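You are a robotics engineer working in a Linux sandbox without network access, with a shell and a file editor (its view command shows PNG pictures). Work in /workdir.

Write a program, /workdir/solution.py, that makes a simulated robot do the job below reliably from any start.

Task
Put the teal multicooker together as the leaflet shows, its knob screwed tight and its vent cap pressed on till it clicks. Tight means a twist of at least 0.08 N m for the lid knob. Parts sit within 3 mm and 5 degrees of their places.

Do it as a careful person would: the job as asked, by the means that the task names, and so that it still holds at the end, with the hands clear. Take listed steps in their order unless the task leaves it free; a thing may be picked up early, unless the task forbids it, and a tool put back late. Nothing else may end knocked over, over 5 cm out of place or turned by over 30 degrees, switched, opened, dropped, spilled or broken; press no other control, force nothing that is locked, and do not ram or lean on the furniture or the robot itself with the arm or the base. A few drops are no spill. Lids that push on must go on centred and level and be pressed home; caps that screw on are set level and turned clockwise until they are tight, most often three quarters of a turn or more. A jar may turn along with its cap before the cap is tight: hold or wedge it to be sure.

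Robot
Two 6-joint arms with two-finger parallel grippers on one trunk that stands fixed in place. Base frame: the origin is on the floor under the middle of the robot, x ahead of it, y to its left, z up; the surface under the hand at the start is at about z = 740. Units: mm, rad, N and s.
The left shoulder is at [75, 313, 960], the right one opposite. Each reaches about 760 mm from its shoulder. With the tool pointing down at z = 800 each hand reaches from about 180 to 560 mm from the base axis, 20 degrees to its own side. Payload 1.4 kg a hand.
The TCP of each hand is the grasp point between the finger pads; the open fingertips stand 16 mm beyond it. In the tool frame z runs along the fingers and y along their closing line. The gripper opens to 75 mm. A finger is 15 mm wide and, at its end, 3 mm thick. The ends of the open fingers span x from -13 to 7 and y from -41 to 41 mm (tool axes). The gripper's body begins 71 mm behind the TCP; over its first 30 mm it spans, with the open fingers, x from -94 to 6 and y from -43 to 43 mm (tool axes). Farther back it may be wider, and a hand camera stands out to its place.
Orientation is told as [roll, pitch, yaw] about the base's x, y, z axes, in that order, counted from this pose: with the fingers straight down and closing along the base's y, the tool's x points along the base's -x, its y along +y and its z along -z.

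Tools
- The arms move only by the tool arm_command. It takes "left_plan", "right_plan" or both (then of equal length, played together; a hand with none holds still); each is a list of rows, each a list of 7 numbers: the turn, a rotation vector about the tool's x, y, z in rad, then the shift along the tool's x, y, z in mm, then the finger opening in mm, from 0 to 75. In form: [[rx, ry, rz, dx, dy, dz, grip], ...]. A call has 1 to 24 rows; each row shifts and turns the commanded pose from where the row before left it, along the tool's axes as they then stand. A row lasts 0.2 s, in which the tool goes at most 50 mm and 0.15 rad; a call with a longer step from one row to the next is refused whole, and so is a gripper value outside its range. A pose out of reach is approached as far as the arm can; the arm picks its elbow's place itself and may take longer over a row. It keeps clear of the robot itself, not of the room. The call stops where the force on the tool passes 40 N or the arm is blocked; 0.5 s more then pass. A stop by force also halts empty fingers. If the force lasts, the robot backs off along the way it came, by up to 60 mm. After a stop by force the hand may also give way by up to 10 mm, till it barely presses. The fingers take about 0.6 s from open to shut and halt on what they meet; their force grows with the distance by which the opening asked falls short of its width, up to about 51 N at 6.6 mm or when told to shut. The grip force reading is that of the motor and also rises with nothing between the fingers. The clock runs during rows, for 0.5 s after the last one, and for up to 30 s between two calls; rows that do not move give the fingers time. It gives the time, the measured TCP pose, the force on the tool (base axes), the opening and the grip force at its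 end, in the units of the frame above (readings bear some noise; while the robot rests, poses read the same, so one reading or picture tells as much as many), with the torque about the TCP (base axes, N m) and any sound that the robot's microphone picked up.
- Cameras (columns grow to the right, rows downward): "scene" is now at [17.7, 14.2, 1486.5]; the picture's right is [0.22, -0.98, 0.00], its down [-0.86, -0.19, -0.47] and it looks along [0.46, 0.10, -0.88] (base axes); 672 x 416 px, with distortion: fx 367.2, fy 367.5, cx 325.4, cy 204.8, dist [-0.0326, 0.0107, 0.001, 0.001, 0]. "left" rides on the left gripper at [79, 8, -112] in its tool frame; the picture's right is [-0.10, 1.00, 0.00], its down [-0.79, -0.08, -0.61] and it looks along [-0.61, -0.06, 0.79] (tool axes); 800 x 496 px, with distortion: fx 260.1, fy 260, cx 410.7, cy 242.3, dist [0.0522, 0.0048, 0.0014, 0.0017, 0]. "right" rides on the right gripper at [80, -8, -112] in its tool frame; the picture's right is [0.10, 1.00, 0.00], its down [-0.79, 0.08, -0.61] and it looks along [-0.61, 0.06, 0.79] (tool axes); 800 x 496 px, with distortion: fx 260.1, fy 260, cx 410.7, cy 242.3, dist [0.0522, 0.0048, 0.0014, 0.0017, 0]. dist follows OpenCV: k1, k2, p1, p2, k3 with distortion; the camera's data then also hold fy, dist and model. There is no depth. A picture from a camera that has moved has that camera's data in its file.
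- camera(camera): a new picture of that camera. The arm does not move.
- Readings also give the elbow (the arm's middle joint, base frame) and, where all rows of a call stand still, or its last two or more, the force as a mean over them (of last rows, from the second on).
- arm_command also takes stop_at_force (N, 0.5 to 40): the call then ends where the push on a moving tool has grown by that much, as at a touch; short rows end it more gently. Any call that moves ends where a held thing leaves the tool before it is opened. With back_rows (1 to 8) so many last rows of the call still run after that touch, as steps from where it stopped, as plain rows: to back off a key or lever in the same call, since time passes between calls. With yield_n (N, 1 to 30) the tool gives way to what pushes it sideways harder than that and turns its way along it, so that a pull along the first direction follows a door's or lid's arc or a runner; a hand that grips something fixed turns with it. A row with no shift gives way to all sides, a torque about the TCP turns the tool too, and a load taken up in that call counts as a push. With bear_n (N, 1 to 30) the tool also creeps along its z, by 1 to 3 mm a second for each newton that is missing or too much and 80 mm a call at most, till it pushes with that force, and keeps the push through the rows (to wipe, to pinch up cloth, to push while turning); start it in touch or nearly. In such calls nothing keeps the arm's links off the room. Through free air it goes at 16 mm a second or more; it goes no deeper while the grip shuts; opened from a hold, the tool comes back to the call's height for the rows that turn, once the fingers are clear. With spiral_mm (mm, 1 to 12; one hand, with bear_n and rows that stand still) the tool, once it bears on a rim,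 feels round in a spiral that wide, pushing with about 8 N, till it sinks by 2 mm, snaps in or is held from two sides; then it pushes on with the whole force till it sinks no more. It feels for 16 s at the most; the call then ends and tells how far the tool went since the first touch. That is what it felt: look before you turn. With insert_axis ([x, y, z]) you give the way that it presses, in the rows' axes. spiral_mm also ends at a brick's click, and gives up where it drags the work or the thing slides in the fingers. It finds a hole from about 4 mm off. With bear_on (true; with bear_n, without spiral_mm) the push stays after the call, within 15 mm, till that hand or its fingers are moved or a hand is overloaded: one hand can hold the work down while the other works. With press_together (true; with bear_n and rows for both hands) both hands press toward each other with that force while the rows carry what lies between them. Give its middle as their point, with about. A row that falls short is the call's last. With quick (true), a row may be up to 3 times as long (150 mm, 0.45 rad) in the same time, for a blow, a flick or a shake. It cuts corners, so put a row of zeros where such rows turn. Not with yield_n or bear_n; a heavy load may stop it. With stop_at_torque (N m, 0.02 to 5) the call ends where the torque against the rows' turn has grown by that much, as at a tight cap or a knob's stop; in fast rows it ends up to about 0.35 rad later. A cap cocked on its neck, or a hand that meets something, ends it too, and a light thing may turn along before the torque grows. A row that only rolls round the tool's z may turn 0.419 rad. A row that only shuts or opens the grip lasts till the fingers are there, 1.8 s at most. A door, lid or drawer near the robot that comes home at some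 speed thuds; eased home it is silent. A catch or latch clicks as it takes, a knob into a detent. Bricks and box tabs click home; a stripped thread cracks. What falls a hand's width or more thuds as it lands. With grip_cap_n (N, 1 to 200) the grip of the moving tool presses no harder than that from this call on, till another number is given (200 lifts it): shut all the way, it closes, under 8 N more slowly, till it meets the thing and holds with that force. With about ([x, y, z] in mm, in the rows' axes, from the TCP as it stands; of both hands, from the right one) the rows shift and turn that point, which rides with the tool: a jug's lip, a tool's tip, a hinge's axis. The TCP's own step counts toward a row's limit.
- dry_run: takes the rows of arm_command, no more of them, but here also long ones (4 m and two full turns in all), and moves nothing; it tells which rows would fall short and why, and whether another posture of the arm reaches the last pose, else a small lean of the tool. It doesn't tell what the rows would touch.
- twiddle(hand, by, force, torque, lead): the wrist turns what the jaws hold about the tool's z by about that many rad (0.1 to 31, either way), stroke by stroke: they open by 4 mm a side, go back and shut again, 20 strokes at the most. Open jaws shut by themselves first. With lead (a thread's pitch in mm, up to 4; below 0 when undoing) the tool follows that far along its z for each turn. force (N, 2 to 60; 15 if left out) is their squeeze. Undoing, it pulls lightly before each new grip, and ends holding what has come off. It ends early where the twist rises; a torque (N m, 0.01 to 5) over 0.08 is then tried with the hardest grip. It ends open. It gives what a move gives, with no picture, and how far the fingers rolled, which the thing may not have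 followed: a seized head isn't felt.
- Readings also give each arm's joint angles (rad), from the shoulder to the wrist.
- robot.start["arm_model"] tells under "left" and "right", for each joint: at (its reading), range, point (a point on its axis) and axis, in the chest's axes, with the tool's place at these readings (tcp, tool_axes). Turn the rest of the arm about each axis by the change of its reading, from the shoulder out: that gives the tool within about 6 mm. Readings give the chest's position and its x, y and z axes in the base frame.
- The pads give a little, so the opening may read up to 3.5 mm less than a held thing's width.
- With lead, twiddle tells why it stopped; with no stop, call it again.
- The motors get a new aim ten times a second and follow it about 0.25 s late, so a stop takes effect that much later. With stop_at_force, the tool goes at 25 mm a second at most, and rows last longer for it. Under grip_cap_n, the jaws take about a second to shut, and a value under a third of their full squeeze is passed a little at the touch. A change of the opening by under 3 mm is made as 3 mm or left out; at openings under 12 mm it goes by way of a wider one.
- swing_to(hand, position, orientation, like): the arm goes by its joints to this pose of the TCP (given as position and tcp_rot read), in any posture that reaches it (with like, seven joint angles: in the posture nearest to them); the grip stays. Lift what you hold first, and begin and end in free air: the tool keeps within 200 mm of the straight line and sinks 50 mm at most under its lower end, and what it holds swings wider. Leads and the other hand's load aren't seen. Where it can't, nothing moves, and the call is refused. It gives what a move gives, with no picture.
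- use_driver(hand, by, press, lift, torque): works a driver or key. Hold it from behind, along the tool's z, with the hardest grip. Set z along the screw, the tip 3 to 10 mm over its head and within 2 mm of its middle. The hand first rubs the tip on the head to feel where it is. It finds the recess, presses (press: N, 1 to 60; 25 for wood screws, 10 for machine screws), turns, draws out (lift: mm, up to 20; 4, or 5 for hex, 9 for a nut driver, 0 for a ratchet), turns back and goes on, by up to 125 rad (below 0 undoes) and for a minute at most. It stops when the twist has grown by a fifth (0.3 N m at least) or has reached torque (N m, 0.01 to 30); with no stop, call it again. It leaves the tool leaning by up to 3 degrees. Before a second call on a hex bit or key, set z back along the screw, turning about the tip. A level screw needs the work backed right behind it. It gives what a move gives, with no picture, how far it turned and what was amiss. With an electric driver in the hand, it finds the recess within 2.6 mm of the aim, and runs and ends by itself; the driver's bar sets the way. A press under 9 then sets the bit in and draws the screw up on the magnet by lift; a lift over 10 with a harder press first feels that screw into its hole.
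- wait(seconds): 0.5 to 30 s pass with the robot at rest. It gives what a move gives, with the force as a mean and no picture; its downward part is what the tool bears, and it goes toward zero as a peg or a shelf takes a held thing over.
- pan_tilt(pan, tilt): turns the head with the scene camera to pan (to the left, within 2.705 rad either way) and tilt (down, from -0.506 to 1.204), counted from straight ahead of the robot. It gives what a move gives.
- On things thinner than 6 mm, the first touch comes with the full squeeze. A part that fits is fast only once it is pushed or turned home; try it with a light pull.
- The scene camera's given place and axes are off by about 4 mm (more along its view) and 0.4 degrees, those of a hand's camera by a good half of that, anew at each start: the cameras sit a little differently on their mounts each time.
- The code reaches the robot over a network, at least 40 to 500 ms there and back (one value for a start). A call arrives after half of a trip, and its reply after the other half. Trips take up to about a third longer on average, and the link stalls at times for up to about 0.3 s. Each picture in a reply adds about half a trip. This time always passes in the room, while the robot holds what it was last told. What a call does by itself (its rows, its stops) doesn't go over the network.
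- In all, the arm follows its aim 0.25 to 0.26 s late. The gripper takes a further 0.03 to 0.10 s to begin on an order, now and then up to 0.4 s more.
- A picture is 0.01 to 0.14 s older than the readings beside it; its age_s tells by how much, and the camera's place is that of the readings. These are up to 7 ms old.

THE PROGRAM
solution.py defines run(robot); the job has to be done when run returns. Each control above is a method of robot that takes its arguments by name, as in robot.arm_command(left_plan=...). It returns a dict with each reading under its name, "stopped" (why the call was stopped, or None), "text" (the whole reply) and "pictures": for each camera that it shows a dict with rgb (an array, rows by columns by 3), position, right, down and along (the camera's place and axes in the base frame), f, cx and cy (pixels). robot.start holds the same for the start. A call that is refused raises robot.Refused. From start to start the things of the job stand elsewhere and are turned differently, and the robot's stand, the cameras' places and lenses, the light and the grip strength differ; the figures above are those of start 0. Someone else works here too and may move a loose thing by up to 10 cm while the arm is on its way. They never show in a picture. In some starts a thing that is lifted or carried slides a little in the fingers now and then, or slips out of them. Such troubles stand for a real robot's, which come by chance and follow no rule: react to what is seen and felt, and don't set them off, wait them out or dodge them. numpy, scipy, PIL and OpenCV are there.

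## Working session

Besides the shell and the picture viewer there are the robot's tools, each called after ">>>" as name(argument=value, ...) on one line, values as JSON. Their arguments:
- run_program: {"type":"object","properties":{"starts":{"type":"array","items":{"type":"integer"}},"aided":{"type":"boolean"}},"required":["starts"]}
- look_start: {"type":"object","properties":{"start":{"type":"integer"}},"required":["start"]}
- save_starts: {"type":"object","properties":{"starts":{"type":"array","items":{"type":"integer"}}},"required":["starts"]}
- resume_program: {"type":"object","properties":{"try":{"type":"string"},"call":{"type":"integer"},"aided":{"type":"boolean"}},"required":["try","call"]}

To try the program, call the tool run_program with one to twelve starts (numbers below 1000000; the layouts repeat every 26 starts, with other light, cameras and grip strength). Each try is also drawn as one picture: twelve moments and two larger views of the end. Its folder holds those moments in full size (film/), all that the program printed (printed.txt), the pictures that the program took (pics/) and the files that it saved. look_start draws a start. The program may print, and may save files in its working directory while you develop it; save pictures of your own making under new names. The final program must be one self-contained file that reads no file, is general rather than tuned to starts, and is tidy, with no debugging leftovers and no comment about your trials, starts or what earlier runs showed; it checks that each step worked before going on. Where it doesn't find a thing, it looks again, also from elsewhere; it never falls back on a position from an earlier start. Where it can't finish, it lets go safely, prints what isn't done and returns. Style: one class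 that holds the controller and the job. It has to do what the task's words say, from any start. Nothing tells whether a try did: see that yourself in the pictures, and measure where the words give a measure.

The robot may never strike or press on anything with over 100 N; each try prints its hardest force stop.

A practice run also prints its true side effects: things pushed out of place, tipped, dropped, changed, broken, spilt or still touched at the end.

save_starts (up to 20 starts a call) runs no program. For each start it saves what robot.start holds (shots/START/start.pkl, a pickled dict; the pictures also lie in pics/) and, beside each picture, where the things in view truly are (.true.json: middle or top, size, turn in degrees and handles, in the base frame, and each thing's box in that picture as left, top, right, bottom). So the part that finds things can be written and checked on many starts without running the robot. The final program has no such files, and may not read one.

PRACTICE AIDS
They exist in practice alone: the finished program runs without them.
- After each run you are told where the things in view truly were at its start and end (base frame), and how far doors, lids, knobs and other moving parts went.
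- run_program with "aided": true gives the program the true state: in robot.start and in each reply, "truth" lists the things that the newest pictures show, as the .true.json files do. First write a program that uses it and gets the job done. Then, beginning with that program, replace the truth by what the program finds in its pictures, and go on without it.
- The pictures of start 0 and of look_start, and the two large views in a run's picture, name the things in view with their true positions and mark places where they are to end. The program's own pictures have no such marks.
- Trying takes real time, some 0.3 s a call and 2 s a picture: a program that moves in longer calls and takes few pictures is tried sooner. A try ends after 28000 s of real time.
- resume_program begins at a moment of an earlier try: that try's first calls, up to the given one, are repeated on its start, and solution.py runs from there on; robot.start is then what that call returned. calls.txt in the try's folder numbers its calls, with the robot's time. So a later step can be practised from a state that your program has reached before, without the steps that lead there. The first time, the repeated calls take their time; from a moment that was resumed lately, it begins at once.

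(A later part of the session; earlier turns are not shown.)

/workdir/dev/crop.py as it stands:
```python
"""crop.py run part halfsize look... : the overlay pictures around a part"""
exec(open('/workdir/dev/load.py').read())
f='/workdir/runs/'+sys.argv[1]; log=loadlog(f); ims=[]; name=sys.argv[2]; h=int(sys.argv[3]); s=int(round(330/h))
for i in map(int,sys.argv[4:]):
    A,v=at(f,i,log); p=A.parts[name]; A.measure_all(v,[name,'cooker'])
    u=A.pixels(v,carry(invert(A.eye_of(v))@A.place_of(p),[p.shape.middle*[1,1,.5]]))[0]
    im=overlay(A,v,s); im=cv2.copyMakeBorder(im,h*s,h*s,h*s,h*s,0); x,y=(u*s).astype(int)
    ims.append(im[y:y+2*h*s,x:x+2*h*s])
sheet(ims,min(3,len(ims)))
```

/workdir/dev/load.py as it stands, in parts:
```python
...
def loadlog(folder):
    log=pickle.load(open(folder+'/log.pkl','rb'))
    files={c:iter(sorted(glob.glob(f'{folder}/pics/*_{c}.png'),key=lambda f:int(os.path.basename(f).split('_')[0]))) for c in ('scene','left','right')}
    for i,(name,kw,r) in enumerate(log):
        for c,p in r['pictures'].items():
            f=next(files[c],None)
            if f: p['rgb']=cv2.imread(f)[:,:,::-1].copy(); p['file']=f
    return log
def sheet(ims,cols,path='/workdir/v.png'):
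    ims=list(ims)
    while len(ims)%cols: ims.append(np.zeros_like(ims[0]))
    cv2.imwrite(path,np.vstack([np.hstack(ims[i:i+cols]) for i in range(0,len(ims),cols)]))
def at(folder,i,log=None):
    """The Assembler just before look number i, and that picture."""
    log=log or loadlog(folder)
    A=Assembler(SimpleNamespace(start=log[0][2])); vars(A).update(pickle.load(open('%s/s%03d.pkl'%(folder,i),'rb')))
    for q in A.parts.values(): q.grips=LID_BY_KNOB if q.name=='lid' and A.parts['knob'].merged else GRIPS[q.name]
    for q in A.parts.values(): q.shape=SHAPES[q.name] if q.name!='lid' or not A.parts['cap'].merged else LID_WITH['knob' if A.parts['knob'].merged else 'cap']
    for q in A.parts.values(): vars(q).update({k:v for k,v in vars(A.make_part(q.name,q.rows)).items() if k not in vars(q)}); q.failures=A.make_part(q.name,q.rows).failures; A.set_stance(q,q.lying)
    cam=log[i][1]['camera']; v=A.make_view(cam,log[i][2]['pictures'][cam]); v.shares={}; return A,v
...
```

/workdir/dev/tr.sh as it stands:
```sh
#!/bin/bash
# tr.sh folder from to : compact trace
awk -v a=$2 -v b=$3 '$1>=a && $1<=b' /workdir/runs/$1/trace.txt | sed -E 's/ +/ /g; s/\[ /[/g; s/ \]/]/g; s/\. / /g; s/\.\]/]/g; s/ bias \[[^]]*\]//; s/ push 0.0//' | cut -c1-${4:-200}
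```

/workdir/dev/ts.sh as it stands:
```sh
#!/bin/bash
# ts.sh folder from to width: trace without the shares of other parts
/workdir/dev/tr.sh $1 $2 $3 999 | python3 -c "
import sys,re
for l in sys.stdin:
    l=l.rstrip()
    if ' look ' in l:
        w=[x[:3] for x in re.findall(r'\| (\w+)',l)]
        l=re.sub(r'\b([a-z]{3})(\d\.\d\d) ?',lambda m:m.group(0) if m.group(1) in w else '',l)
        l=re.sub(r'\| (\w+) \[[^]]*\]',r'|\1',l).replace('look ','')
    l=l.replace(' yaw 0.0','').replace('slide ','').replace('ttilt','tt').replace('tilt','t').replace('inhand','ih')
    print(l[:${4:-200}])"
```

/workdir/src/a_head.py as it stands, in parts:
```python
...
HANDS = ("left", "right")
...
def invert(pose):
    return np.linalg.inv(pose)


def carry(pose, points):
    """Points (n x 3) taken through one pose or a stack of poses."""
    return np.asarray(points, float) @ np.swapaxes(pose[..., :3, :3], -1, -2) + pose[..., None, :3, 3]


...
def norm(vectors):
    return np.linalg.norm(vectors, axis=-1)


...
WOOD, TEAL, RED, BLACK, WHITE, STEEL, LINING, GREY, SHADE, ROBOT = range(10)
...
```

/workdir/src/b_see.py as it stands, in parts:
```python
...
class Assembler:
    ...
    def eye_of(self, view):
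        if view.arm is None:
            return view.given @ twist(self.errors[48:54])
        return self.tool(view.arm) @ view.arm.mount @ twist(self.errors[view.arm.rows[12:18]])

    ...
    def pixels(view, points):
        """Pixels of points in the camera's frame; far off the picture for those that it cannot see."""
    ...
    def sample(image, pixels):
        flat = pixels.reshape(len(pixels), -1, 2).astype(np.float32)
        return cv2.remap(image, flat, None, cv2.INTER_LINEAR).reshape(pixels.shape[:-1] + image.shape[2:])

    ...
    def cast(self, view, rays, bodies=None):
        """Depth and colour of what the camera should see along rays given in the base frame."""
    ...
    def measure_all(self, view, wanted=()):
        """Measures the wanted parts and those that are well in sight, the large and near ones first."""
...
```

```bash
cd /workdir; dev/ts.sh 035_start167 415 545 210
```

```text
416 left coo0.63 lid0.95 bas0.99 |cooker ERR [-1 -1 2.4] tt 0 dyaw -0 |basket off [1 -0.7 0.4] t 0.2 ERR [-0.1 -2.8 0.4] tt 0 |lid off [-0.1 0.2 0] t 0.1 yaw -0.2 ERR [-0.6 -2.4 9.4] tt 0 dyaw 1
416 CENTRED lid True [0.8 -0] true [0.6 1.4] [0.6 0.4]
418 scene 
418 TAKE cup left cost 5.9 heading 270 kind 0 t 46 spot None yaw 90 t 104
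419 travel left [4 87.6 124.9 56.8 228.6 -96.4]
420 left cup0.68 |cup ERR [-0.2 -1.5 0.4] tt 0 dyaw 0
421 l miss [2.5 -1.3 4.2]
422 l miss [1.4 -1.6 1.8]
423 l miss [-1.2 -3.2 -1.9]
424 l miss [0.3 0.1 -0.3]
425 left cup0.71 |cup ERR [-0.1 -1.3 0.4] tt 0 dyaw 1
426 l miss [0 0.5 1.4]
427 left cup0.87 |cup ERR [-0.1 -1.1 0.4] tt 0 dyaw 1
428 l miss [-1 0.3 -1.9]
429 fingers 0 29.0
430 left cup0.83 |cup ih [25.4 -0.4 35.1] [0.2 -0.4 0.3] ERR [0.3 -1.2 0.7] tt 0 dyaw -0
431 l miss [-3.9 -0.1 -6.9]
432 l miss [-0.9 0 -2.1]
433 left cup0.91 |cup ih [25.3 -0.5 35] [0.2 -0.5 0.3] ERR [-0.3 -1.6 0.8] tt 1 dyaw -0
433 INSERT cup
434 travel left [-5.3 -3.8 244.5 50.9 236 -128.9]
435 left coo0.72 cup0.80 |cup off [0.9 14.8 48.7] t 0.3 yaw 0.5 ih [25.2 -0.6 34.6] [0.2 -0.5 0.2] ERR [-1 -2.3 0.9] tt 0 dyaw 0 |cooker ERR [-0.9 -1.3 2.4] tt 0 dyaw -0
436 l miss [2 0.3 4] off [2 0.3 37.3] t 0.6
437 l miss [-0.2 0.4 0.5] off [-0.2 0.4 33.8] t 0.2 yaw 0.1
438 left coo0.81 cup0.53 |cup off [0.5 -0 33.3] t 0.2 yaw 0.1 ih [25.2 -0.6 34.5] [0.2 -0.5 0.2] ERR [-0.3 -2.1 0.4] tt 0 dyaw 1 |cooker ERR [-0.9 -1.4 2.4] tt 0 dyaw -0
439 l miss [-1 -0.4 -0] off [-1 -0.4 30.2] t 0.3
440 l miss [-1.7 1.4 -1.5] off [-1.7 1.4 26.8] t 0.5 yaw 0.2
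441 l miss [-1.1 0.3 -1.7] off [-1.1 0.3 26.1] t 0.3 yaw -0.1
442 l miss [0.7 -0 -0.8] off [0.7 -0 27] t 0.2 yaw -0.1
443 l miss [2.7 -1.1 7.1] off [2.7 -1.1 25.4] t 0.8 yaw -0.1
444 l miss [2.6 -1.3 7] push -2.0 off [2.6 -1.3 25.3] t 0.7 yaw -0.1
445 l miss [-0 -2 -0.3] off [-0 -2 33] t 0.5 yaw -0.3
446 left coo0.85 cup0.51 |cup off [1.1 -2.3 32.2] t 0.5 yaw -0.2 ih [25.2 -0.6 34.5] [0.2 -0.5 0.2] ERR [-0.4 -2.3 0.3] tt 0 dyaw 0 |cooker ERR [-0.9 -1.5 2.4] tt 0 dyaw -0
447 l miss [2.4 -1.1 3] off [2.4 -1.1 32.2] t 0.4 yaw -0.1
448 l miss [-0.1 -0.2 0.3] off [-0.1 -0.2 28.6] t 0.2 yaw -0.1
449 l miss [-0.7 1.2 0.7] off [-0.7 1.2 19.3] t 0.2 yaw 0.1
450 l miss [-0.4 1.3 0.8] off [-0.4 1.3 19.1] t 0.2
451 l miss [-0.5 0.4 0.8] off [-0.5 0.4 4.9] t 0.2 yaw 0.1
452 l miss [-0.3 -0 5.4] off [-0.3 -0 0.4] t 0.3 yaw 0.3
453 l miss [-0 0.1 0.5] push -0.0 off [-0.3 0 0.9] t 0.3 yaw 0.3
454 left coo0.74 cup0.86 |cup off [1 -0.6 16.6] t 0.2 yaw 0.2 ih [13.5 -0.4 23] [0.2 -0.6 0.3] ERR [-0.7 -1.7 16.8] tt 0 dyaw -0 |cooker ERR [-0.9 -1.5 2.4] tt 0 dyaw -0
455 l miss [-1.4 2 -1.7] off [-1.3 1.1 31.6] t 0.1 yaw 0.3
456 l miss [-1.8 0.5 -1.8] off [-1.8 -0.4 31.5] t 0.2 yaw 0.1
457 left coo0.80 cup0.84 |cup off [-0.3 0.1 20.6] t 1.2 yaw 0.2 ih [21.4 0 30.1] [0.2 0.4 0.2] ERR [0.3 -1.7 6.7] tt 1 dyaw -0 |cooker ERR [-0.9 -1.6 2.4] tt 0 dyaw -0
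458 l miss [-0.5 1.9 -1.3] off [-0.5 1 26.5] t 0.8 yaw 0.1
459 l miss [-0.5 1.6 -1.2] off [-0.4 0.7 26.6] t 0.6 yaw 0.2
460 l miss [-0.6 1.7 -1.1] off [-0.5 0.8 26.7] t 0.6
461 l miss [-0.6 0.8 -1.2] off [-0.5 -0.1 26.6] t 0.3 yaw -0.2
462 l miss [-0.7 0.6 -1.1] off [-0.6 -0.3 26.7] t 0.3 yaw -0.2
463 l miss [0.2 0.8 1.5] off [0.3 -0.1 19.8] t 0.2 yaw 0.2
464 l miss [0.1 0.5 1.7] off [0.1 -0.4 6.6] t 0.5 yaw 0.4
465 l miss [0.1 0.6 10.9] off [0.2 -0.2 5.9] t 0.3 yaw 0.4
466 l miss [-0.3 1 10.4] push -2.5 off [-0.3 0.1 5.4] t 0.5 yaw 0.6
467 l miss [0.3 0.2 1.6] push -0.0 off [0 0.3 7] t 0.6 yaw 0.7
468 left coo0.71 |cup off [1.2 -0.5 6.3] t 0.6 yaw 0.6 ih [21.4 0 30] [0.2 0.4 0.2] ERR [-0.4 -2.5 6.5] tt 1 dyaw 0 |cooker ERR [-0.9 -1.6 2.4] tt 0 dyaw -0
469 l miss [0.3 -0.9 -0.8] off [1.1 0.1 32.5] t 0.5 yaw 0.3
470 left coo0.77 cup0.16 |cup off [1.9 -0.3 32.2] t 0.5 yaw 0.4 ih [21.4 0 30] [0.2 0.4 0.2] ERR [0.4 -2.5 6.4] tt 1 dyaw -0 |cooker ERR [-0.9 -1.7 2.4] tt 0 dyaw -0
471 l miss [2.1 -1 3] off [2.8 -0 32.3] t 0.8 yaw 0.1
472 l miss [1.9 -0.9 3.3] off [2.7 0.2 31.6] t 0.7 yaw -0.0
473 l miss [1.8 -0.9 3.6] off [2.6 0.1 31.4] t 0.6 yaw -0.1
474 l miss [3.4 -2 3.3] off [4.2 -1 31.1] t 0.8 yaw 0.1
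475 l miss [3.4 -2.5 3.2] off [4.2 -1.4 31] t 1.0 yaw -0.3
476 l miss [3.9 -1.6 3.3] off [4.6 -0.6 31.1] t 1.2 yaw -0.5
477 l miss [3.6 -2.1 3.2] off [4.3 -1.1 31] t 1.0 yaw -0.2
478 l miss [3.8 -1.6 3.3] off [4.5 -0.6 31.1] t 1.0 yaw -0.1
479 l miss [3.6 -2 3] off [4.4 -1 30.8] t 0.8 yaw -0.1
480 l miss [3.7 -1.9 3.1] off [4.5 -0.9 30.9] t 0.8 yaw -0.1
481 l miss [3.7 -1.5 2.8] off [4.5 -0.5 30.6] t 0.8 yaw -0.1
482 l miss [3.9 -1.7 8.1] off [4.7 -0.7 28.7] t 1.1
483 l miss [4 -1.1 9.4] push -2.0 off [4.7 -0.1 27.7] t 1.2 yaw 0.6
484 l miss [4.1 -0.3 -2.4] off [2.5 -0.6 30.9] t 0.6 yaw -0.1
485 l miss [-1.2 3.2 -4.8] off [-2.7 3 28.5] t 0.9 yaw -0.2
486 l miss [-1.1 2.1 -4.6] off [-2.7 1.8 28.7] t 0.8 yaw -0.2
487 l miss [-1.3 2.3 -3] off [-2.8 2 30.3] t 0.9 yaw 0.2
488 l miss [-2.2 2 -2.3] off [-3.8 1.7 31] t 0.9 yaw 0.2
489 left coo0.78 cup0.75 |cup off [-3.6 4 25.3] t 1.6 yaw -0.2 ih [27.3 -0.6 31.8] [0.8 0.9 0] ERR [-0.8 -0.1 0.4] tt 0 dyaw -1 |cooker ERR [-1 -1.8 2.4] tt 0 dyaw -0
490 l miss [-3.1 4.8 -1.9] off [-4.6 4.5 25.9] t 1.0
491 l miss [-2.6 3.7 -1.9] off [-4.2 3.5 25.9] t 1.0 yaw 0.6
492 l miss [-4.6 0.3 -1.9] off [-6.1 0.1 25.9] t 1.1 yaw 0.3
493 l miss [-7.3 -1.7 -1.6] off [-8.8 -2 26.2] t 1.6 yaw 0.2
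494 l miss [-7.3 -1.6 -1.7] off [-8.9 -1.9 26.1] t 1.5 yaw -0.0
495 l miss [-3.8 -2.2 -1] off [-5.3 -2.5 26.8] t 0.8 yaw -0.1
496 l miss [-2 -0.7 -0.8] off [-3.6 -1 27] t 0.3 yaw -0.1
497 l miss [-1.4 0.1 -0.7] off [-2.9 -0.2 27.1] t 0.2
498 l miss [0.2 -0.3 0.5] off [-1.4 -0.6 28.3] t 0.1 yaw -0.0
499 l miss [3.9 -1.7 7.1] off [2.3 -2 25.4] t 0.9
500 l miss [3.7 -2.2 7.1] off [2.1 -2.5 25.4] t 0.9
501 l miss [3.5 -2.3 6.9] push -2.0 off [1.9 -2.6 25.2] t 1.0 yaw -0.0
502 l miss [-0.1 -0.2 -0.5] off [1.4 -1.2 32.8] t 0.6 yaw -0.0
503 left coo0.78 cup0.50 |cup off [1.7 -1.9 32.3] t 0.5 yaw -0.2 ih [27.3 -0.6 31.8] [0.8 0.9 0] ERR [-0.7 0.9 0.5] tt 2 dyaw -1 |cooker ERR [-0.8 -1.7 2.4] tt 0 dyaw -0
504 l miss [2.1 -0.7 2.1] off [3.7 -1.6 31.4] t 0.5 yaw -0.2
505 l miss [1.5 -0.1 2.5] off [3.1 -1.1 30.8] t 0.5 yaw -0.2
506 l miss [0.2 2.4 -0.6] off [1.7 1.4 27.2] t 0.4 yaw 0.3
507 l miss [0.7 1.7 -0.4] off [2.2 0.7 27.4] t 0.5 yaw 0.3
508 l miss [-1.5 0.8 -1.4] off [0.1 -0.2 26.4] t 0.4
509 l miss [-1 0.3 -1.6] off [0.5 -0.7 26.2] t 0.5 yaw -0.0
510 l miss [0.3 0 -0.3] off [1.9 -0.9 27.5] t 0.1 yaw 0.1
511 l miss [5.2 -1 7.5] off [6.7 -1.9 25.8] t 1.3
512 l miss [4.7 -2.3 7.1] push -2.0 off [6.2 -3.3 25.4] t 1.3 yaw -0.1
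513 l miss [-2.4 -3.4 -1.4] off [-2.9 -1.5 31.9] t 0.6 yaw -0.2
514 l miss [1.2 -0.7 0.6] off [0.7 1.2 33.9] t 0.4 yaw -0.2
515 left coo0.82 cup0.51 |cup off [1.2 0.3 33.8] t 0.4 yaw -0.3 ih [27.3 -0.6 31.8] [0.8 0.9 0] ERR [-0.4 1 1] tt 2 dyaw -1 |cooker ERR [-0.7 -1.6 2.4] tt 0 dyaw -0
516 l miss [1.1 0.3 2.3] off [0.6 2.2 33.2] t 0.3 yaw -0.1
517 l miss [1.7 -0.2 1.4] off [1.2 1.8 29.7] t 0.5 yaw 0.1
518 l miss [0.3 0.4 0.5] off [-0.2 2.4 28.3] t 0.2 yaw -0.1
519 l miss [6.4 -2.2 7] off [5.8 -0.2 25.3] t 1.2 yaw -0.1
520 l miss [6.3 -1.7 6.8] push -2.0 off [5.8 0.2 25.1] t 1.4 yaw -0.0
521 l miss [-0.2 0.4 -1.4] off [-1.2 -1.5 31.9] t 0.6 yaw 0.2
522 left coo0.80 cup0.49 |cup off [0.7 -2.1 31.7] t 0.5 yaw 0.2 ih [27.3 -0.6 31.8] [0.8 0.9 0] ERR [-0.8 0.7 0.9] tt 2 dyaw -0 |cooker ERR [-0.8 -1.8 2.4] tt 0 dyaw -0
523 l miss [2.4 0.5 1.2] off [1.4 -1.4 29.9] t 0.4 yaw 0.2
524 l miss [-0.7 -0.3 -0.2] off [-1.7 -2.3 28.1] t 0.3 yaw -0.2
525 l miss [-1.6 1.1 -0.6] off [-2.6 -0.9 27.2] t 0.3 yaw -0.2
526 l miss [-0.9 0.1 -0.3] off [-1.9 -1.9 27.5] t 0.2 yaw -0.1
527 l miss [-0.9 0 -0.3] off [-1.9 -1.9 27.5] t 0.2 yaw -0.1
528 l miss [0.6 0.2 0] off [-0.4 -1.7 27.8] t 0.2 yaw 0.5
529 l miss [4.4 -2.7 7.1] off [3.4 -4.7 25.4] t 1.1 yaw -0.1
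530 l miss [4.2 -2.6 6.8] push -2.0 off [3.2 -4.6 25.1] t 1.2 yaw -0.2
531 STAND cup
533 travel left [-4.4 36.5 241.7 -47.9 160.5 -4.3]
534 left cup0.65 |cup ih [26.4 -0.7 32.4] [0.8 0.7 0.2] ERR [-1.8 -2 1.1] tt 0 dyaw -0
534 SETDOWN cup [470 315]
535 l miss [-2.6 -2 -2.2] push -2.0
536 l miss [-2.6 -0.8 -1.7] push -2.0
537 l miss [-1.1 -0.2 -0.1] push -2.0
538 l miss [1.3 0.6 2.9] push -2.0
539 l miss [6.8 -0.5 6.6] push -2.0
540 l miss [7.5 -0.2 7.3] push -2.0
540 LETGO
541 l miss [9.8 -0.9 6.7] push -0.0
542 fingers 42.0 42.2
544 left cup0.72 |cup ERR [0.3 -1.7 0.5] tt 0 dyaw -1
544 RECOVER Setback: the cup didn't go in.
```

```bash
cd /workdir; cat dev/t33.py; python3 - <<'E'
import pickle
log=pickle.load(open('runs/035_start167/log.pkl','rb'))
print(log[438][2]['truth'])
E
```

```text
"""attempts per insertion"""
import sys,re,collections
N=collections.defaultdict(list)
for f in sys.argv[1:]:
    cur=None
    for l in open(f+'/trace.txt'):
        m=re.search(r'INSERT (\w+)',l)
        if m: cur=m.group(1); n=0; N[cur].append([0,f.split('/')[-1].replace('_start','s')+':'+l.split()[0]])
        elif cur and ('LETGO' in l or 'STAND' in l or 'RECOVER' in l): cur=None
        elif cur and ' look ' in l and re.search(r'\| %s [^|]*off \[[^]]* (\S+) *\]'%cur,l):
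            z=float(re.search(r'\| %s [^|]*?off \[([^]]*)\]'%cur,l).group(1).split()[2])
            if z>dict(pot=60,rack=70,basket=17,lid=8,cap=11,knob=13,cup=24,paddle=24)[cur]: N[cur][-1][0]+=1
for n,v in N.items(): print(n,len(v),sorted(collections.Counter(a-1 for a,b in v).items()),[(a-1,b) for a,b in v if a>3])
[{'name': 'mini multicooker', 'centre': [348.0, 107.0, 792.0], 'size': [250.0, 165.0, 105.0], 'yaw': -75.0, 'tilt': 0, 'foot_top_z': [740.0, 845.0]}, {'name': 'inner pot', 'centre': [351.0, 108.0, 822.0], 'size': [131.0, 131.0, 85.0], 'yaw': -153.0, 'tilt': 0, 'foot_top_z': [780.0, 865.0]}, {'name': 'steamer basket', 'centre': [351.0, 109.0, 870.0], 'size': [134.0, 134.0, 46.0], 'yaw': -127.0, 'tilt': 0, 'foot_top_z': [847.0, 893.0]}, {'name': 'steel lid', 'centre': [351.0, 109.0, 909.0], 'size': [138.0, 138.0, 46.0], 'yaw': -76.0, 'tilt': 0, 'foot_top_z': [886.0, 932.0]}, {'name': 'drip cup', 'centre': [324.0, 209.0, 834.0], 'size': [30.0, 30.0, 52.0], 'yaw': 14.0, 'tilt': 0, 'foot_top_z': [808.0, 860.0]}, {'name': 'rice paddle', 'centre': [469.0, 482.0, 807.0], 'size': [26.0, 45.0, 135.0], 'yaw': -148.0, 'tilt': 0, 'foot_top_z': [740.0, 875.0]}, {'name': 'vent cap', 'centre': [361.0, 67.0, 913.0], 'size': [20.0, 20.0, 18.0], 'yaw': -111.0, 'tilt': 0, 'foot_top_z': [904.0, 922.0]}, {'name': 'lid knob', 'centre': [351.0, 109.0, 935.0], 'size': [34.0, 34.0, 30.0], 'yaw': -16.0, 'tilt': 0, 'foot_top_z': [920.0, 950.0]}, {'name': 'leaflet', 'centre': [755.0, 345.0, 873.0], 'size': [420.0, 193.0, 265.0], 'yaw': -95.0, 'tilt': 0, 'foot_top_z': [740.0, 1005.0]}]
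```

```bash
cd /workdir; python3 dev/crop.py 035_start167 cup 90 438 446 454 457 468 489
```

```text
(no output)
```

View /workdir/v.png

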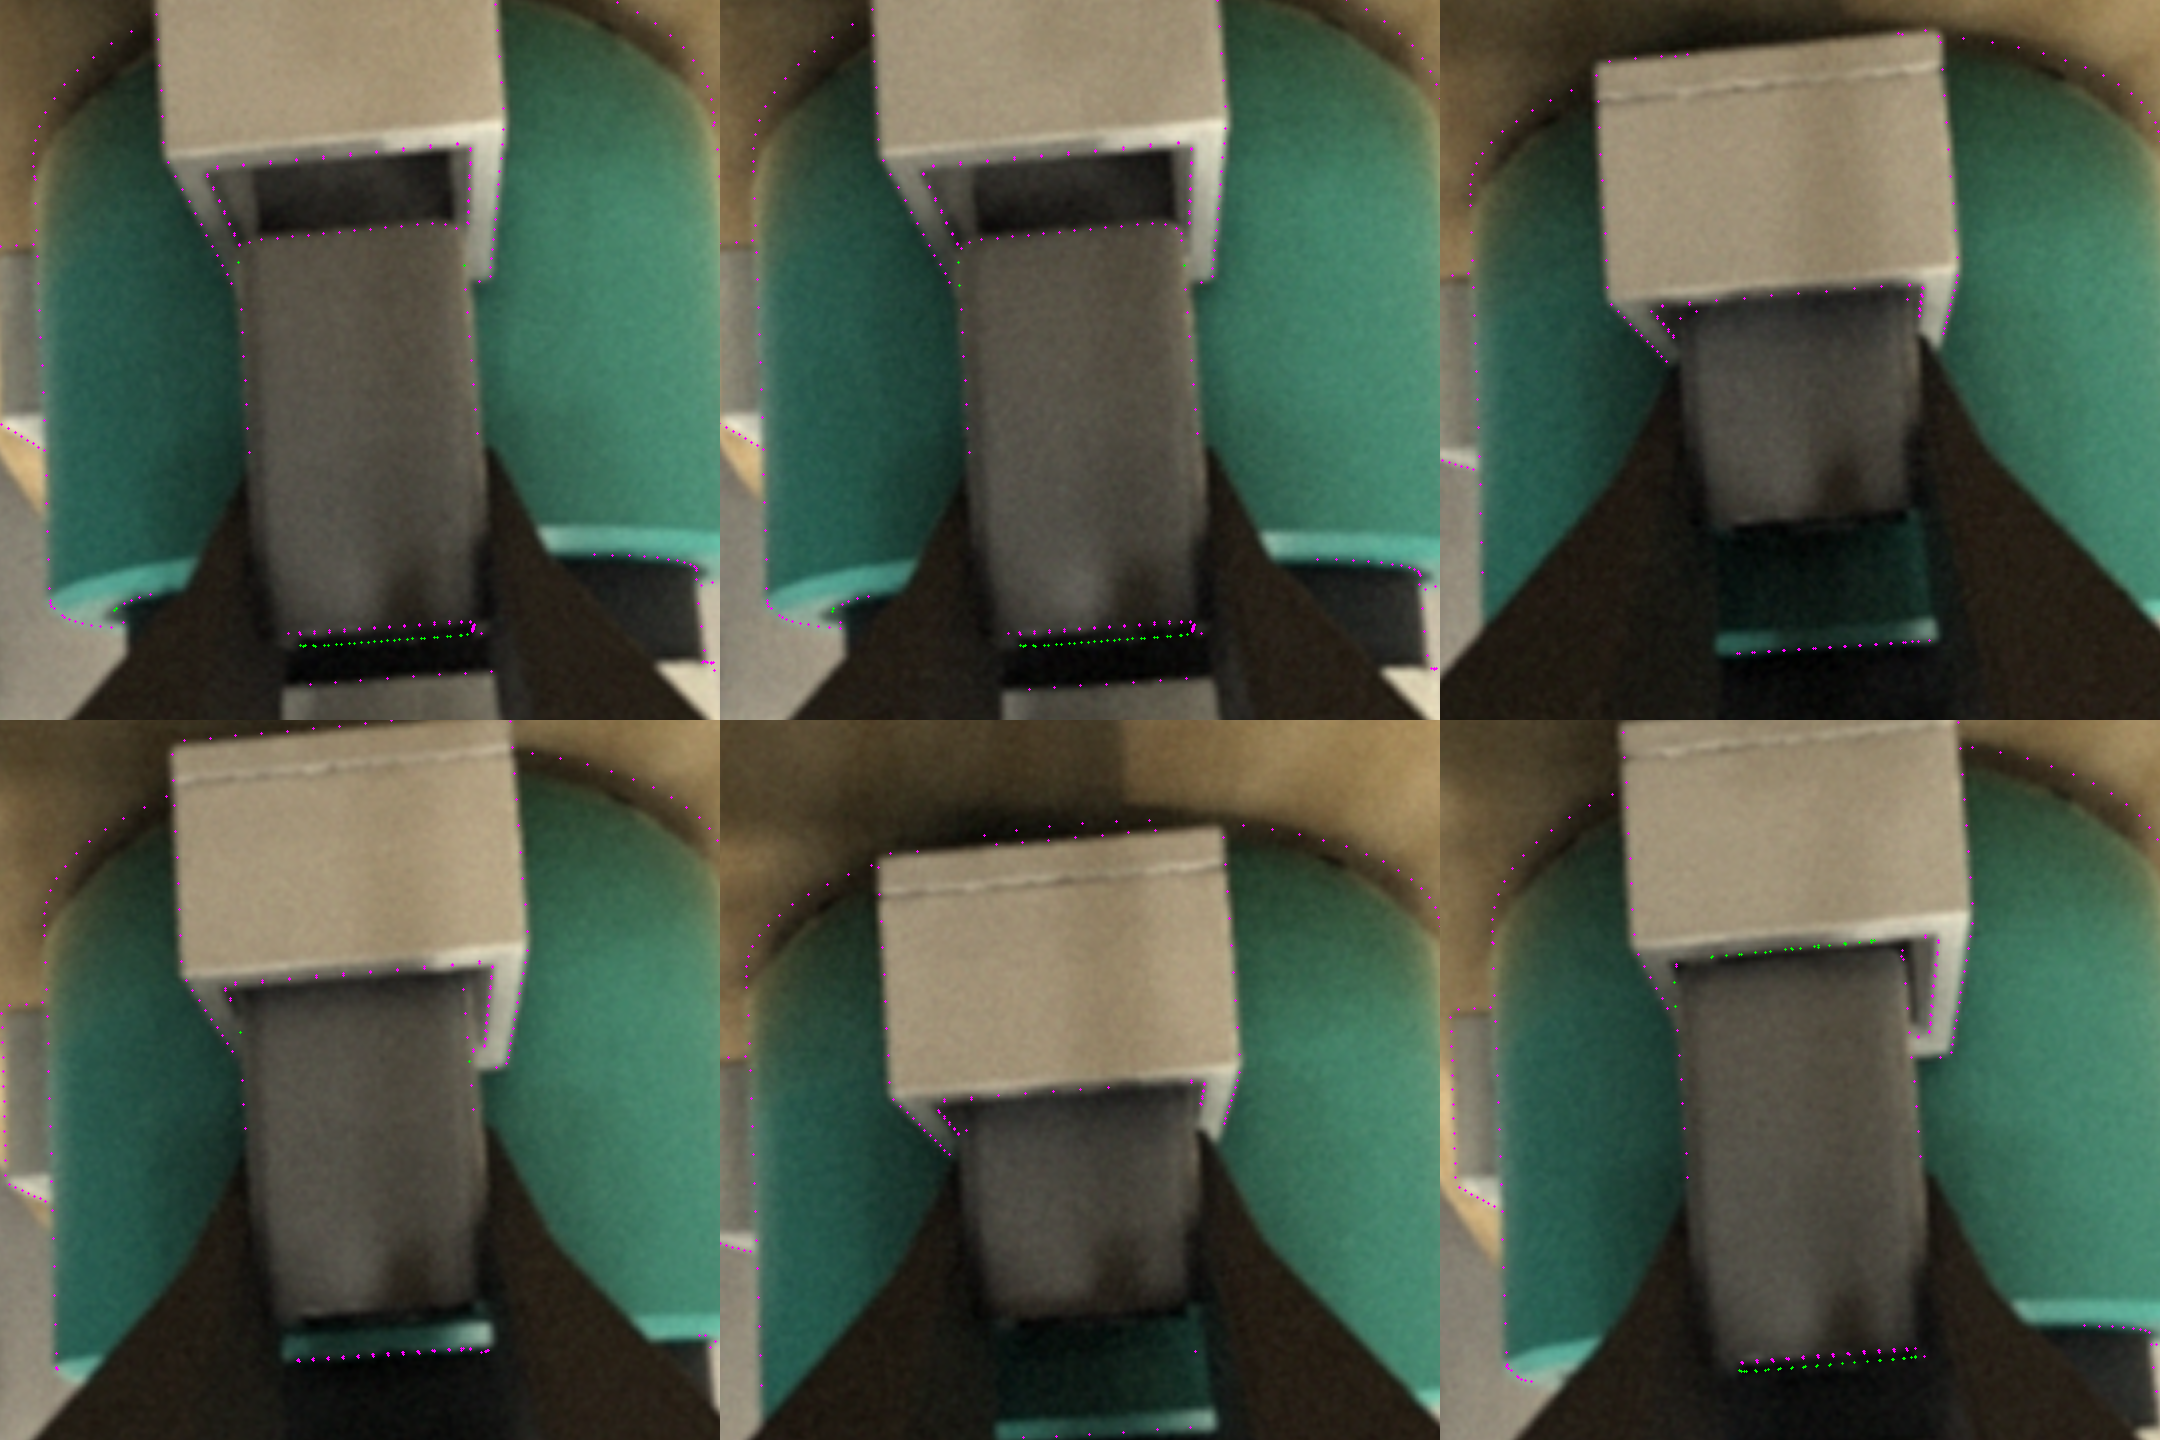

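```bash
cd /workdir; dev/ts.sh 035_start167 743 759 190; echo; grep -n "TAKE cup\|STAND cup" runs/035_start16[07]/trace.txt | cut -c1-150; for r in 035_start160 035_start164 035_start168; do echo $r; a=$(grep -m1 "INSERT cup" runs/$r/trace.txt | awk '{print $1}'); dev/ts.sh $r $a $((a+42)) 150 | grep -v travel | sed -E 's/miss \[[^]]*\] //; s/ih \[[^]]*\] \[[^]]*\] //' | cut -c1-130; done
```

```text
743 l miss [1.4 -2.8 5.4] push -2.0 off [0.3 -4.7 23.7] t 1.3 yaw -0.0
744 STAND cup
746 travel left [-6 43.1 261.9 -98.5 163.2 -3.6]
747 left cup0.96 |cup ih [35.3 -0.4 26.5] [0.3 0.2 0.1] ERR [-1.5 -2.6 0] tt 2 dyaw -0
747 SETDOWN cup [470 315]
748 l miss [-4.4 -2.6 -4.8] push -2.0
749 l miss [-2.8 -1 -4.1] push -2.0
750 l miss [-1.3 0.6 -1.9] push -2.0
751 l miss [1.7 0.2 4.5] push -2.0
752 l miss [0.1 0.2 2.3] push -2.0
753 l miss [3.7 0 6.1] push -2.0
754 l miss [3.7 0 6.1] push -2.0
754 LETGO
755 l miss [10.6 0.6 14] push -0.0
756 fingers 42.0 41.9
758 left cup0.28 |cup ERR [-43.4 1.3 11.5] tt 90 dyaw 3
758 RECOVER Setback: the cup didn't go in.

runs/035_start160/trace.txt:488:481 TAKE cup left cost 3.0 heading 0 kind 0 tilt 40 spot None yaw 0 t 109
runs/035_start160/trace.txt:575:568 STAND cup
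runs/035_start160/trace.txt:591:584 TAKE cup left cost 4.7 heading 0 kind 0 tilt 60 spot None yaw 0 t 118
runs/035_start160/trace.txt:680:673 STAND cup
runs/035_start160/trace.txt:748:741 TAKE cup left cost 9.5 heading 0 kind 0 tilt 40 spot None yaw 0 t 148
runs/035_start160/trace.txt:803:796 TAKE cup left cost 11.5 heading 0 kind 0 tilt 40 spot None yaw 0 t 170
runs/035_start167/trace.txt:414:418 TAKE cup left cost 5.9 heading 270 kind 0 tilt 46 spot None yaw 90 t 104
runs/035_start167/trace.txt:528:531 STAND cup
runs/035_start167/trace.txt:544:547 TAKE cup left cost 3.9 heading 270 kind 0 tilt 32 spot None yaw 90 t 116
runs/035_start167/trace.txt:641:644 STAND cup
runs/035_start167/trace.txt:656:659 TAKE cup left cost 4.7 heading 270 kind 0 tilt 60 spot None yaw 90 t 126
runs/035_start167/trace.txt:741:744 STAND cup
035_start160
496 left cup0.88 |cup ERR [1.2 0.8 0.4] tt 1 dyaw 1
496 INSERT cup
499 left coo0.77 cup0.75 |cup off [2 10 49.9] t 1.4 yaw 0.2 ERR [0.7 1.4 1] tt 1 dyaw 2 |cooker ERR [1.3 0.9 2.4] t
500 l off [2.3 -0.4 36.2] t 0.5
501 l off [2.4 0.2 35] t 0.7 yaw 0.2
502 l off [-0.7 -0.4 32.7] t 0.3 yaw -0.1
503 left coo0.82 cup0.61 |cup off [0.4 -0.7 32.8] t 0.3 yaw 0.1 ERR [0.8 1.3 0.9] tt 0 dyaw 2 |cooker ERR [1.3 0.8 
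504 l off [0.5 0.2 31.3] t 0.3 yaw 0.2
505 l off [1.4 0 28.6] t 0.2 yaw 0.2
506 l off [-0 -0.2 26.8] t 0.3 yaw -0.0
507 l off [5.5 -2.8 25.9] t 1.4 yaw -0.2
508 l push -2.0 off [5.7 -2.2 25.6] t 1.4 yaw 0.1
509 l off [-3.4 -2.6 30.8] t 1.0 yaw -0.5
510 l off [0.4 0.9 33.4] t 0.0 yaw 0.2
511 left coo0.80 cup0.64 |cup off [1.5 -0.2 33.4] t 0.1 yaw 0.2 ERR [0.8 1.9 1.6] tt 0 dyaw 2 |cooker ERR [1.4 0.9 
512 l off [2.1 0 32.9] t 0.7 yaw 0.2
513 l off [-0.2 0.6 29.1] t 0.1 yaw 0.1
514 l off [5.9 -1.4 25.8] t 1.5 yaw -0.2
515 l off [5.8 -2.2 25.7] t 1.5 yaw -0.3
516 l push -2.0 off [5.7 -2.4 25.5] t 1.3 yaw -0.2
517 l off [-0.7 -0.7 30.9] t 0.2 yaw -0.2
518 left coo0.80 cup0.61 |cup off [0.3 -2.9 31.1] t 0.2 yaw -0.3 ERR [0.7 1.3 1.3] tt 0 dyaw 3 |cooker ERR [1.4 0.8 2.4]
519 l off [1.5 -2 29.9] t 0.5 yaw -0.2
520 l off [0.1 -0.5 28] t 0.1 yaw -0.1
521 l off [6.5 -3 25.6] t 1.3 yaw -0.2
522 l push -2.0 off [6.5 -2.6 25.5] t 1.3 yaw -0.2
523 l off [-2.5 -0.9 30.3] t 0.7 yaw -0.3
524 l off [0.1 -0 33.8] t 0.2 yaw -0.1
525 left coo0.80 cup0.60 |cup off [1 -1.4 34] t 0.1 yaw -0.0 ERR [1.4 1.8 1.1] tt 0 dyaw 2 |cooker ERR [1.5 0.8 2.4] tt 
526 l off [1.8 0.5 32.9] t 0.2 yaw 0.1
527 l off [2 0.9 30] t 0.2 yaw 0.1
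528 l off [0.6 1.4 27.8] t 0.1
529 l off [1 1.5 25.4] t 0.1
530 l push -2.0 off [3.6 1.1 25.2] t 0.6 yaw 0.3
531 l off [-3.2 1.4 30.4] t 0.7 yaw 0.2
532 l off [-0.9 1 32.5] t 0.3 yaw 0.2
533 left coo0.82 cup0.61 |cup off [0.4 0.4 32.2] t 0.4 yaw 0.2 ERR [0.9 1.2 1.4] tt 1 dyaw 2 |cooker ERR [1.5 0.7 2.4]
534 l off [1.6 1 31.5] t 0.6 yaw 0.1
535 l off [-1 0.4 29.3] t 0.4 yaw -0.1
536 l off [-1.4 -0.3 27.9] t 0.3 yaw -0.1
537 l off [4.7 -3.2 25.7] t 1.7 yaw -0.2
538 l push -2.0 off [4.9 -2.2 25.5] t 1.6 yaw 0.1
035_start164
462 left cup0.87 |cup ERR [1.8 -2.8 1] tt 1 dyaw -0
462 INSERT cup
465 left coo0.79 cup0.69 |cup off [-1.9 10.5 50.3] t 0.3 yaw 0.5 ERR [-0.4 -1.6 1.5] tt 1 dyaw -0 |cooker ERR [-1.
466 l off [1.8 -0.7 37.1] t 0.5 yaw -0.2
467 l off [0.6 0.9 34] t 0.1 yaw 0.2
468 left coo0.77 cup0.59 |cup off [0.2 -0.1 35] t 0.1 yaw 0.6 ERR [-0.2 -1.2 1.1] tt 1 dyaw 1 |cooker ERR [-1.2 -2
469 l off [0.5 0.3 33] t 0.2 yaw 0.3
470 l off [-0.3 -0 28.6] t 0.2 yaw 0.2
471 l off [-0.2 0.7 27.8] t 0.4 yaw -0.2
472 l off [-1.8 -0.6 26.6] t 0.4 yaw -0.3
473 l off [0.6 0.1 27.2] t 0.1 yaw -0.1
474 l off [6.4 -2 25] t 1.5 yaw -0.1
475 l push -2.0 off [5.7 -3.3 24.7] t 1.4 yaw -0.1
476 l off [-2.2 -0.3 31.3] t 0.3 yaw -0.0
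477 l off [-0.2 -1.3 33] t 0.3 yaw -0.2
478 left coo0.80 cup0.61 |cup off [-0.9 -2.1 33.9] t 0.3 yaw 0.1 ERR [-1.3 -1.1 1.1] tt 0 dyaw 0 |cooker ERR [-1.2 -
479 l off [0.6 0.2 32.5] t 0.1 yaw 0.2
480 l off [1.9 -0.5 30.6] t 0.2 yaw 0.1
481 l off [0.7 -0.1 28] t 0.1 yaw 0.2
482 l off [0.1 0 27.7] t 0.1 yaw 0.1
483 l off [1 0.6 24.1] t 0.3 yaw 0.3
484 l push -2.0 off [0.2 0.2 23.4] t 0.4 yaw 0.2
485 l off [-0.5 0.2 30.1] t 0.2 yaw 0.1
486 l off [-0.8 -0.7 32.1] t 0.2 yaw -0.0
487 left coo0.82 cup0.63 |cup off [-1.7 -1.8 33.1] t 0.3 yaw 0.1 ERR [-1 -0.8 1.2] tt 1 dyaw 1 |cooker ERR [-1.2 -2.2
488 l off [1 -0.8 32.6] t 0.3 yaw 0.1
489 l off [0.5 -1.9 29.1] t 0.3 yaw -0.0
490 l off [1 -1.9 28.6] t 0.3 yaw 0.1
491 l off [-1 -0.7 27] t 0.4 yaw 0.1
492 l off [0.4 -0.9 27.4] t 0.1 yaw -0.4
493 l off [5.8 -2.3 25] t 1.5 yaw 0.1
494 l push -2.0 off [5.7 -3.2 24.9] t 1.5 yaw -0.2
495 l off [-2.5 -1 31.2] t 0.9 yaw -0.2
496 l off [0.5 1 33.2] t 0.2 yaw -0.1
497 left coo0.82 cup0.59 |cup off [-0.8 -0.7 34.4] t 0.2 yaw -0.1 ERR [-1.2 -0.7 0.6] tt 0 dyaw 1 |cooker ERR [-1.1 
498 l off [2 1.4 33.8] t 0.4 yaw -0.0
499 l off [1.5 1 29.6] t 0.5 yaw -0.1
500 l off [0 3.1 26.2] t 0.5 yaw 0.5
501 l off [-0.6 0.9 26] t 0.3 yaw -0.2
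502 l off [0.2 1 26.8] t 0.2
503 l off [7.2 -0 24.9] t 1.2 yaw -0.2
504 l push -2.0 off [6.8 -0.2 24.8] t 1.1
035_start168
433 left cup0.89 |cup ERR [-2.3 -1.3 0.7] tt 0 dyaw 2
433 INSERT cup
436 left coo0.81 cup0.79 |cup off [-1.3 13.3 46.9] t 0.7 yaw 0.6 ERR [-0.2 0.2 1] tt 1 dyaw 1 |cooker ERR [-0.8 -
437 l off [1.7 1.3 34.1] t 0.4 yaw 0.1
438 left coo0.84 cup0.71 |cup off [1.4 -0.3 34.9] t 0.7 yaw 0.1 ERR [-0.6 0.6 1.1] tt 1 dyaw 1 |cooker ERR [-0.8 -1
439 l off [0.4 -0.6 31.9] t 0.2
440 l off [0.9 -0.1 29] t 0.1 yaw 0.2
441 l off [-0.2 1.2 28.1] t 0.1 yaw -0.0
442 l off [-0.7 -0.1 27.7] t 0.1 yaw -0.3
443 l off [-0.6 0.1 27.7] t 0.1 yaw -0.3
444 l off [-0 -0 25.3] t 0.5 yaw 0.7
445 l push -2.0 off [0 0.6 24.4] t 0.4 yaw 0.5
446 l off [-2.3 0.9 29.8] t 1.1 yaw 0.3
447 l off [1.7 -1.7 34.2] t 0.2 yaw 0.2
448 l off [-0.1 -0.1 32.7] t 0.0 yaw 0.5
449 left coo0.82 cup0.66 |cup off [-0.4 -0.9 33.1] t 0.3 yaw 0.1 ERR [-0 1 1.2] tt 1 dyaw 1 |cooker ERR [-0.8 -1.1 2.4]
450 l off [0.7 -0.3 32.9] t 0.4
451 l off [-1.4 0.5 27.5] t 0.2 yaw -0.4
452 l off [0.3 1.2 28.2] t 0.2 yaw -0.4
453 l off [1.3 -0.7 27.5] t 0.4 yaw -0.4
454 l off [0.8 -0.6 27.7] t 0.0 yaw 0.2
455 l off [0.1 0.2 27.7] t 0.1 yaw 0.3
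456 l off [-0 -0.4 25.1] t 0.3 yaw 0.4
457 l push -2.0 off [0.1 1.4 24.1] t 0.4 yaw 0.1
458 l off [-3.2 -1.3 31.4] t 0.8 yaw -0.0
459 l off [-1.2 -0.9 33.1] t 0.2 yaw 0.1
460 left coo0.83 cup0.66 |cup off [-1.1 -1.4 33.3] t 0.1 yaw 0.3 ERR [-0.6 0.5 1.5] tt 1 dyaw 2 |cooker ERR [-0.8 -
461 l off [1.6 0.2 33.1] t 0.5
462 l off [1.9 -1 30.5] t 0.6 yaw -0.3
463 l off [0.2 -1 28.2] t 0.3 yaw -0.1
464 l off [4.2 -3.4 25] t 1.0 yaw 0.2
465 l push -2.0 off [4.6 -3.2 24.7] t 1.0 yaw 0.2
466 l off [-2.4 -2 28.6] t 1.1 yaw 0.2
467 l off [1.9 0.1 32.2] t 0.2 yaw 0.1
468 left coo0.83 cup0.65 |cup off [1.1 -0.9 32.7] t 0.1 yaw 0.2 ERR [-0.4 1 0.9] tt 0 dyaw 1 |cooker ERR [-0.7 -1.1 2.
469 l off [3.2 0.9 32.6] t 0.3 yaw 0.2
470 l off [2.3 1.7 30.2] t 0.3 yaw -0.4
471 l off [0.8 1.5 27.6] t 0.3 yaw -0.1
472 l off [4.2 -0.9 25.2] t 0.8 yaw 0.1
473 l push -2.0 off [4.3 -0.7 24.7] t 0.9 yaw -0.1
474 l off [-4.9 -0.6 31.5] t 0.7 yaw 0.2
475 l off [-2.4 -0.1 33.1] t 0.1 yaw -0.0
```

```bash
cd /workdir; cat > dev/t35.py <<'E'
"""closest views into the empty square holder"""
exec(open('/workdir/dev/load.py').read())
res=[]
for f in sys.argv[1:]:
    log=loadlog(f)
    for s in sorted(glob.glob(f+'/s*.pkl')):
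        i=int(os.path.basename(s)[1:-4]); st=pickle.load(open(s,'rb')); c=st['parts']['cooker']
        if i>=len(log) or c.pose is None or c.holder or st['parts']['cup'].seated or st['parts']['cup'].holder: continue
        cam=log[i][1].get('camera')
        if cam not in HANDS: continue
        p=log[i][2]['pictures'][cam]; h=carry(c.pose,[(-104,0,60)])[0]; d=h-p['position']
        if d@p['along']/norm(d)>0.6 and -d[2]/norm(d)>0.8: res.append((norm(d),f,i,-d[2]/norm(d)))
res.sort(); ims=[]; used=set()
for d,f,i,steep in res:
    if (f,i//20) in used: continue
    used.add((f,i//20))
    A,v=at(f,i); c=A.parts['cooker']; A.measure_all(v,['cooker'])
    h=carry(c.pose,[(-104,0,60)])[0]; eye=A.eye_of(v)[:3,3]
    if A.cast(v,(h-eye)[None])[1][0]!=SHADE: continue
    g=np.stack(np.meshgrid(np.arange(-134,-74,.125),np.arange(-30,30,.125),[60.],indexing='ij'),-1)[:,:,0]
    im=A.sample(v.rgb,A.pixels(v,carry(invert(A.eye_of(v))@c.pose,g)))
    im=np.clip(255*(im[:,:,::-1]/255)**0.7,0,255).astype(np.uint8).copy()
    for w in (15,17,21):
        for sx in(-1,1):
            for sy in (-1,1): cv2.circle(im,(240+sx*w*8,240+sy*w*8),2,(0,0,255),-1)
    print(f,i,round(d),carry(invert(c.pose),[eye])[0]-[-104,0,60]); ims.append(im)
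    if len(ims)==8: break
sheet(ims,4)
E
python3 dev/t35.py runs/035_* runs/034_*
```

```text
runs/035_start114 226 91 [-25.4 -42.2  78.3]
runs/035_start185 104 92 [-27.9  27.7  82. ]
runs/035_start160 114 108 [ -4.8 -52.8  94.1]
runs/035_start114 131 125 [-26.5  -0.5 120.1]
runs/035_start164 124 133 [  4.3 -49.4 118.9]
runs/035_start160 10 135 [-18.9  22.5 131.6]
runs/035_start164 143 136 [  4.  -49.7 122.2]
runs/035_start182 11 138 [-20.1  22.3 132.9]
```

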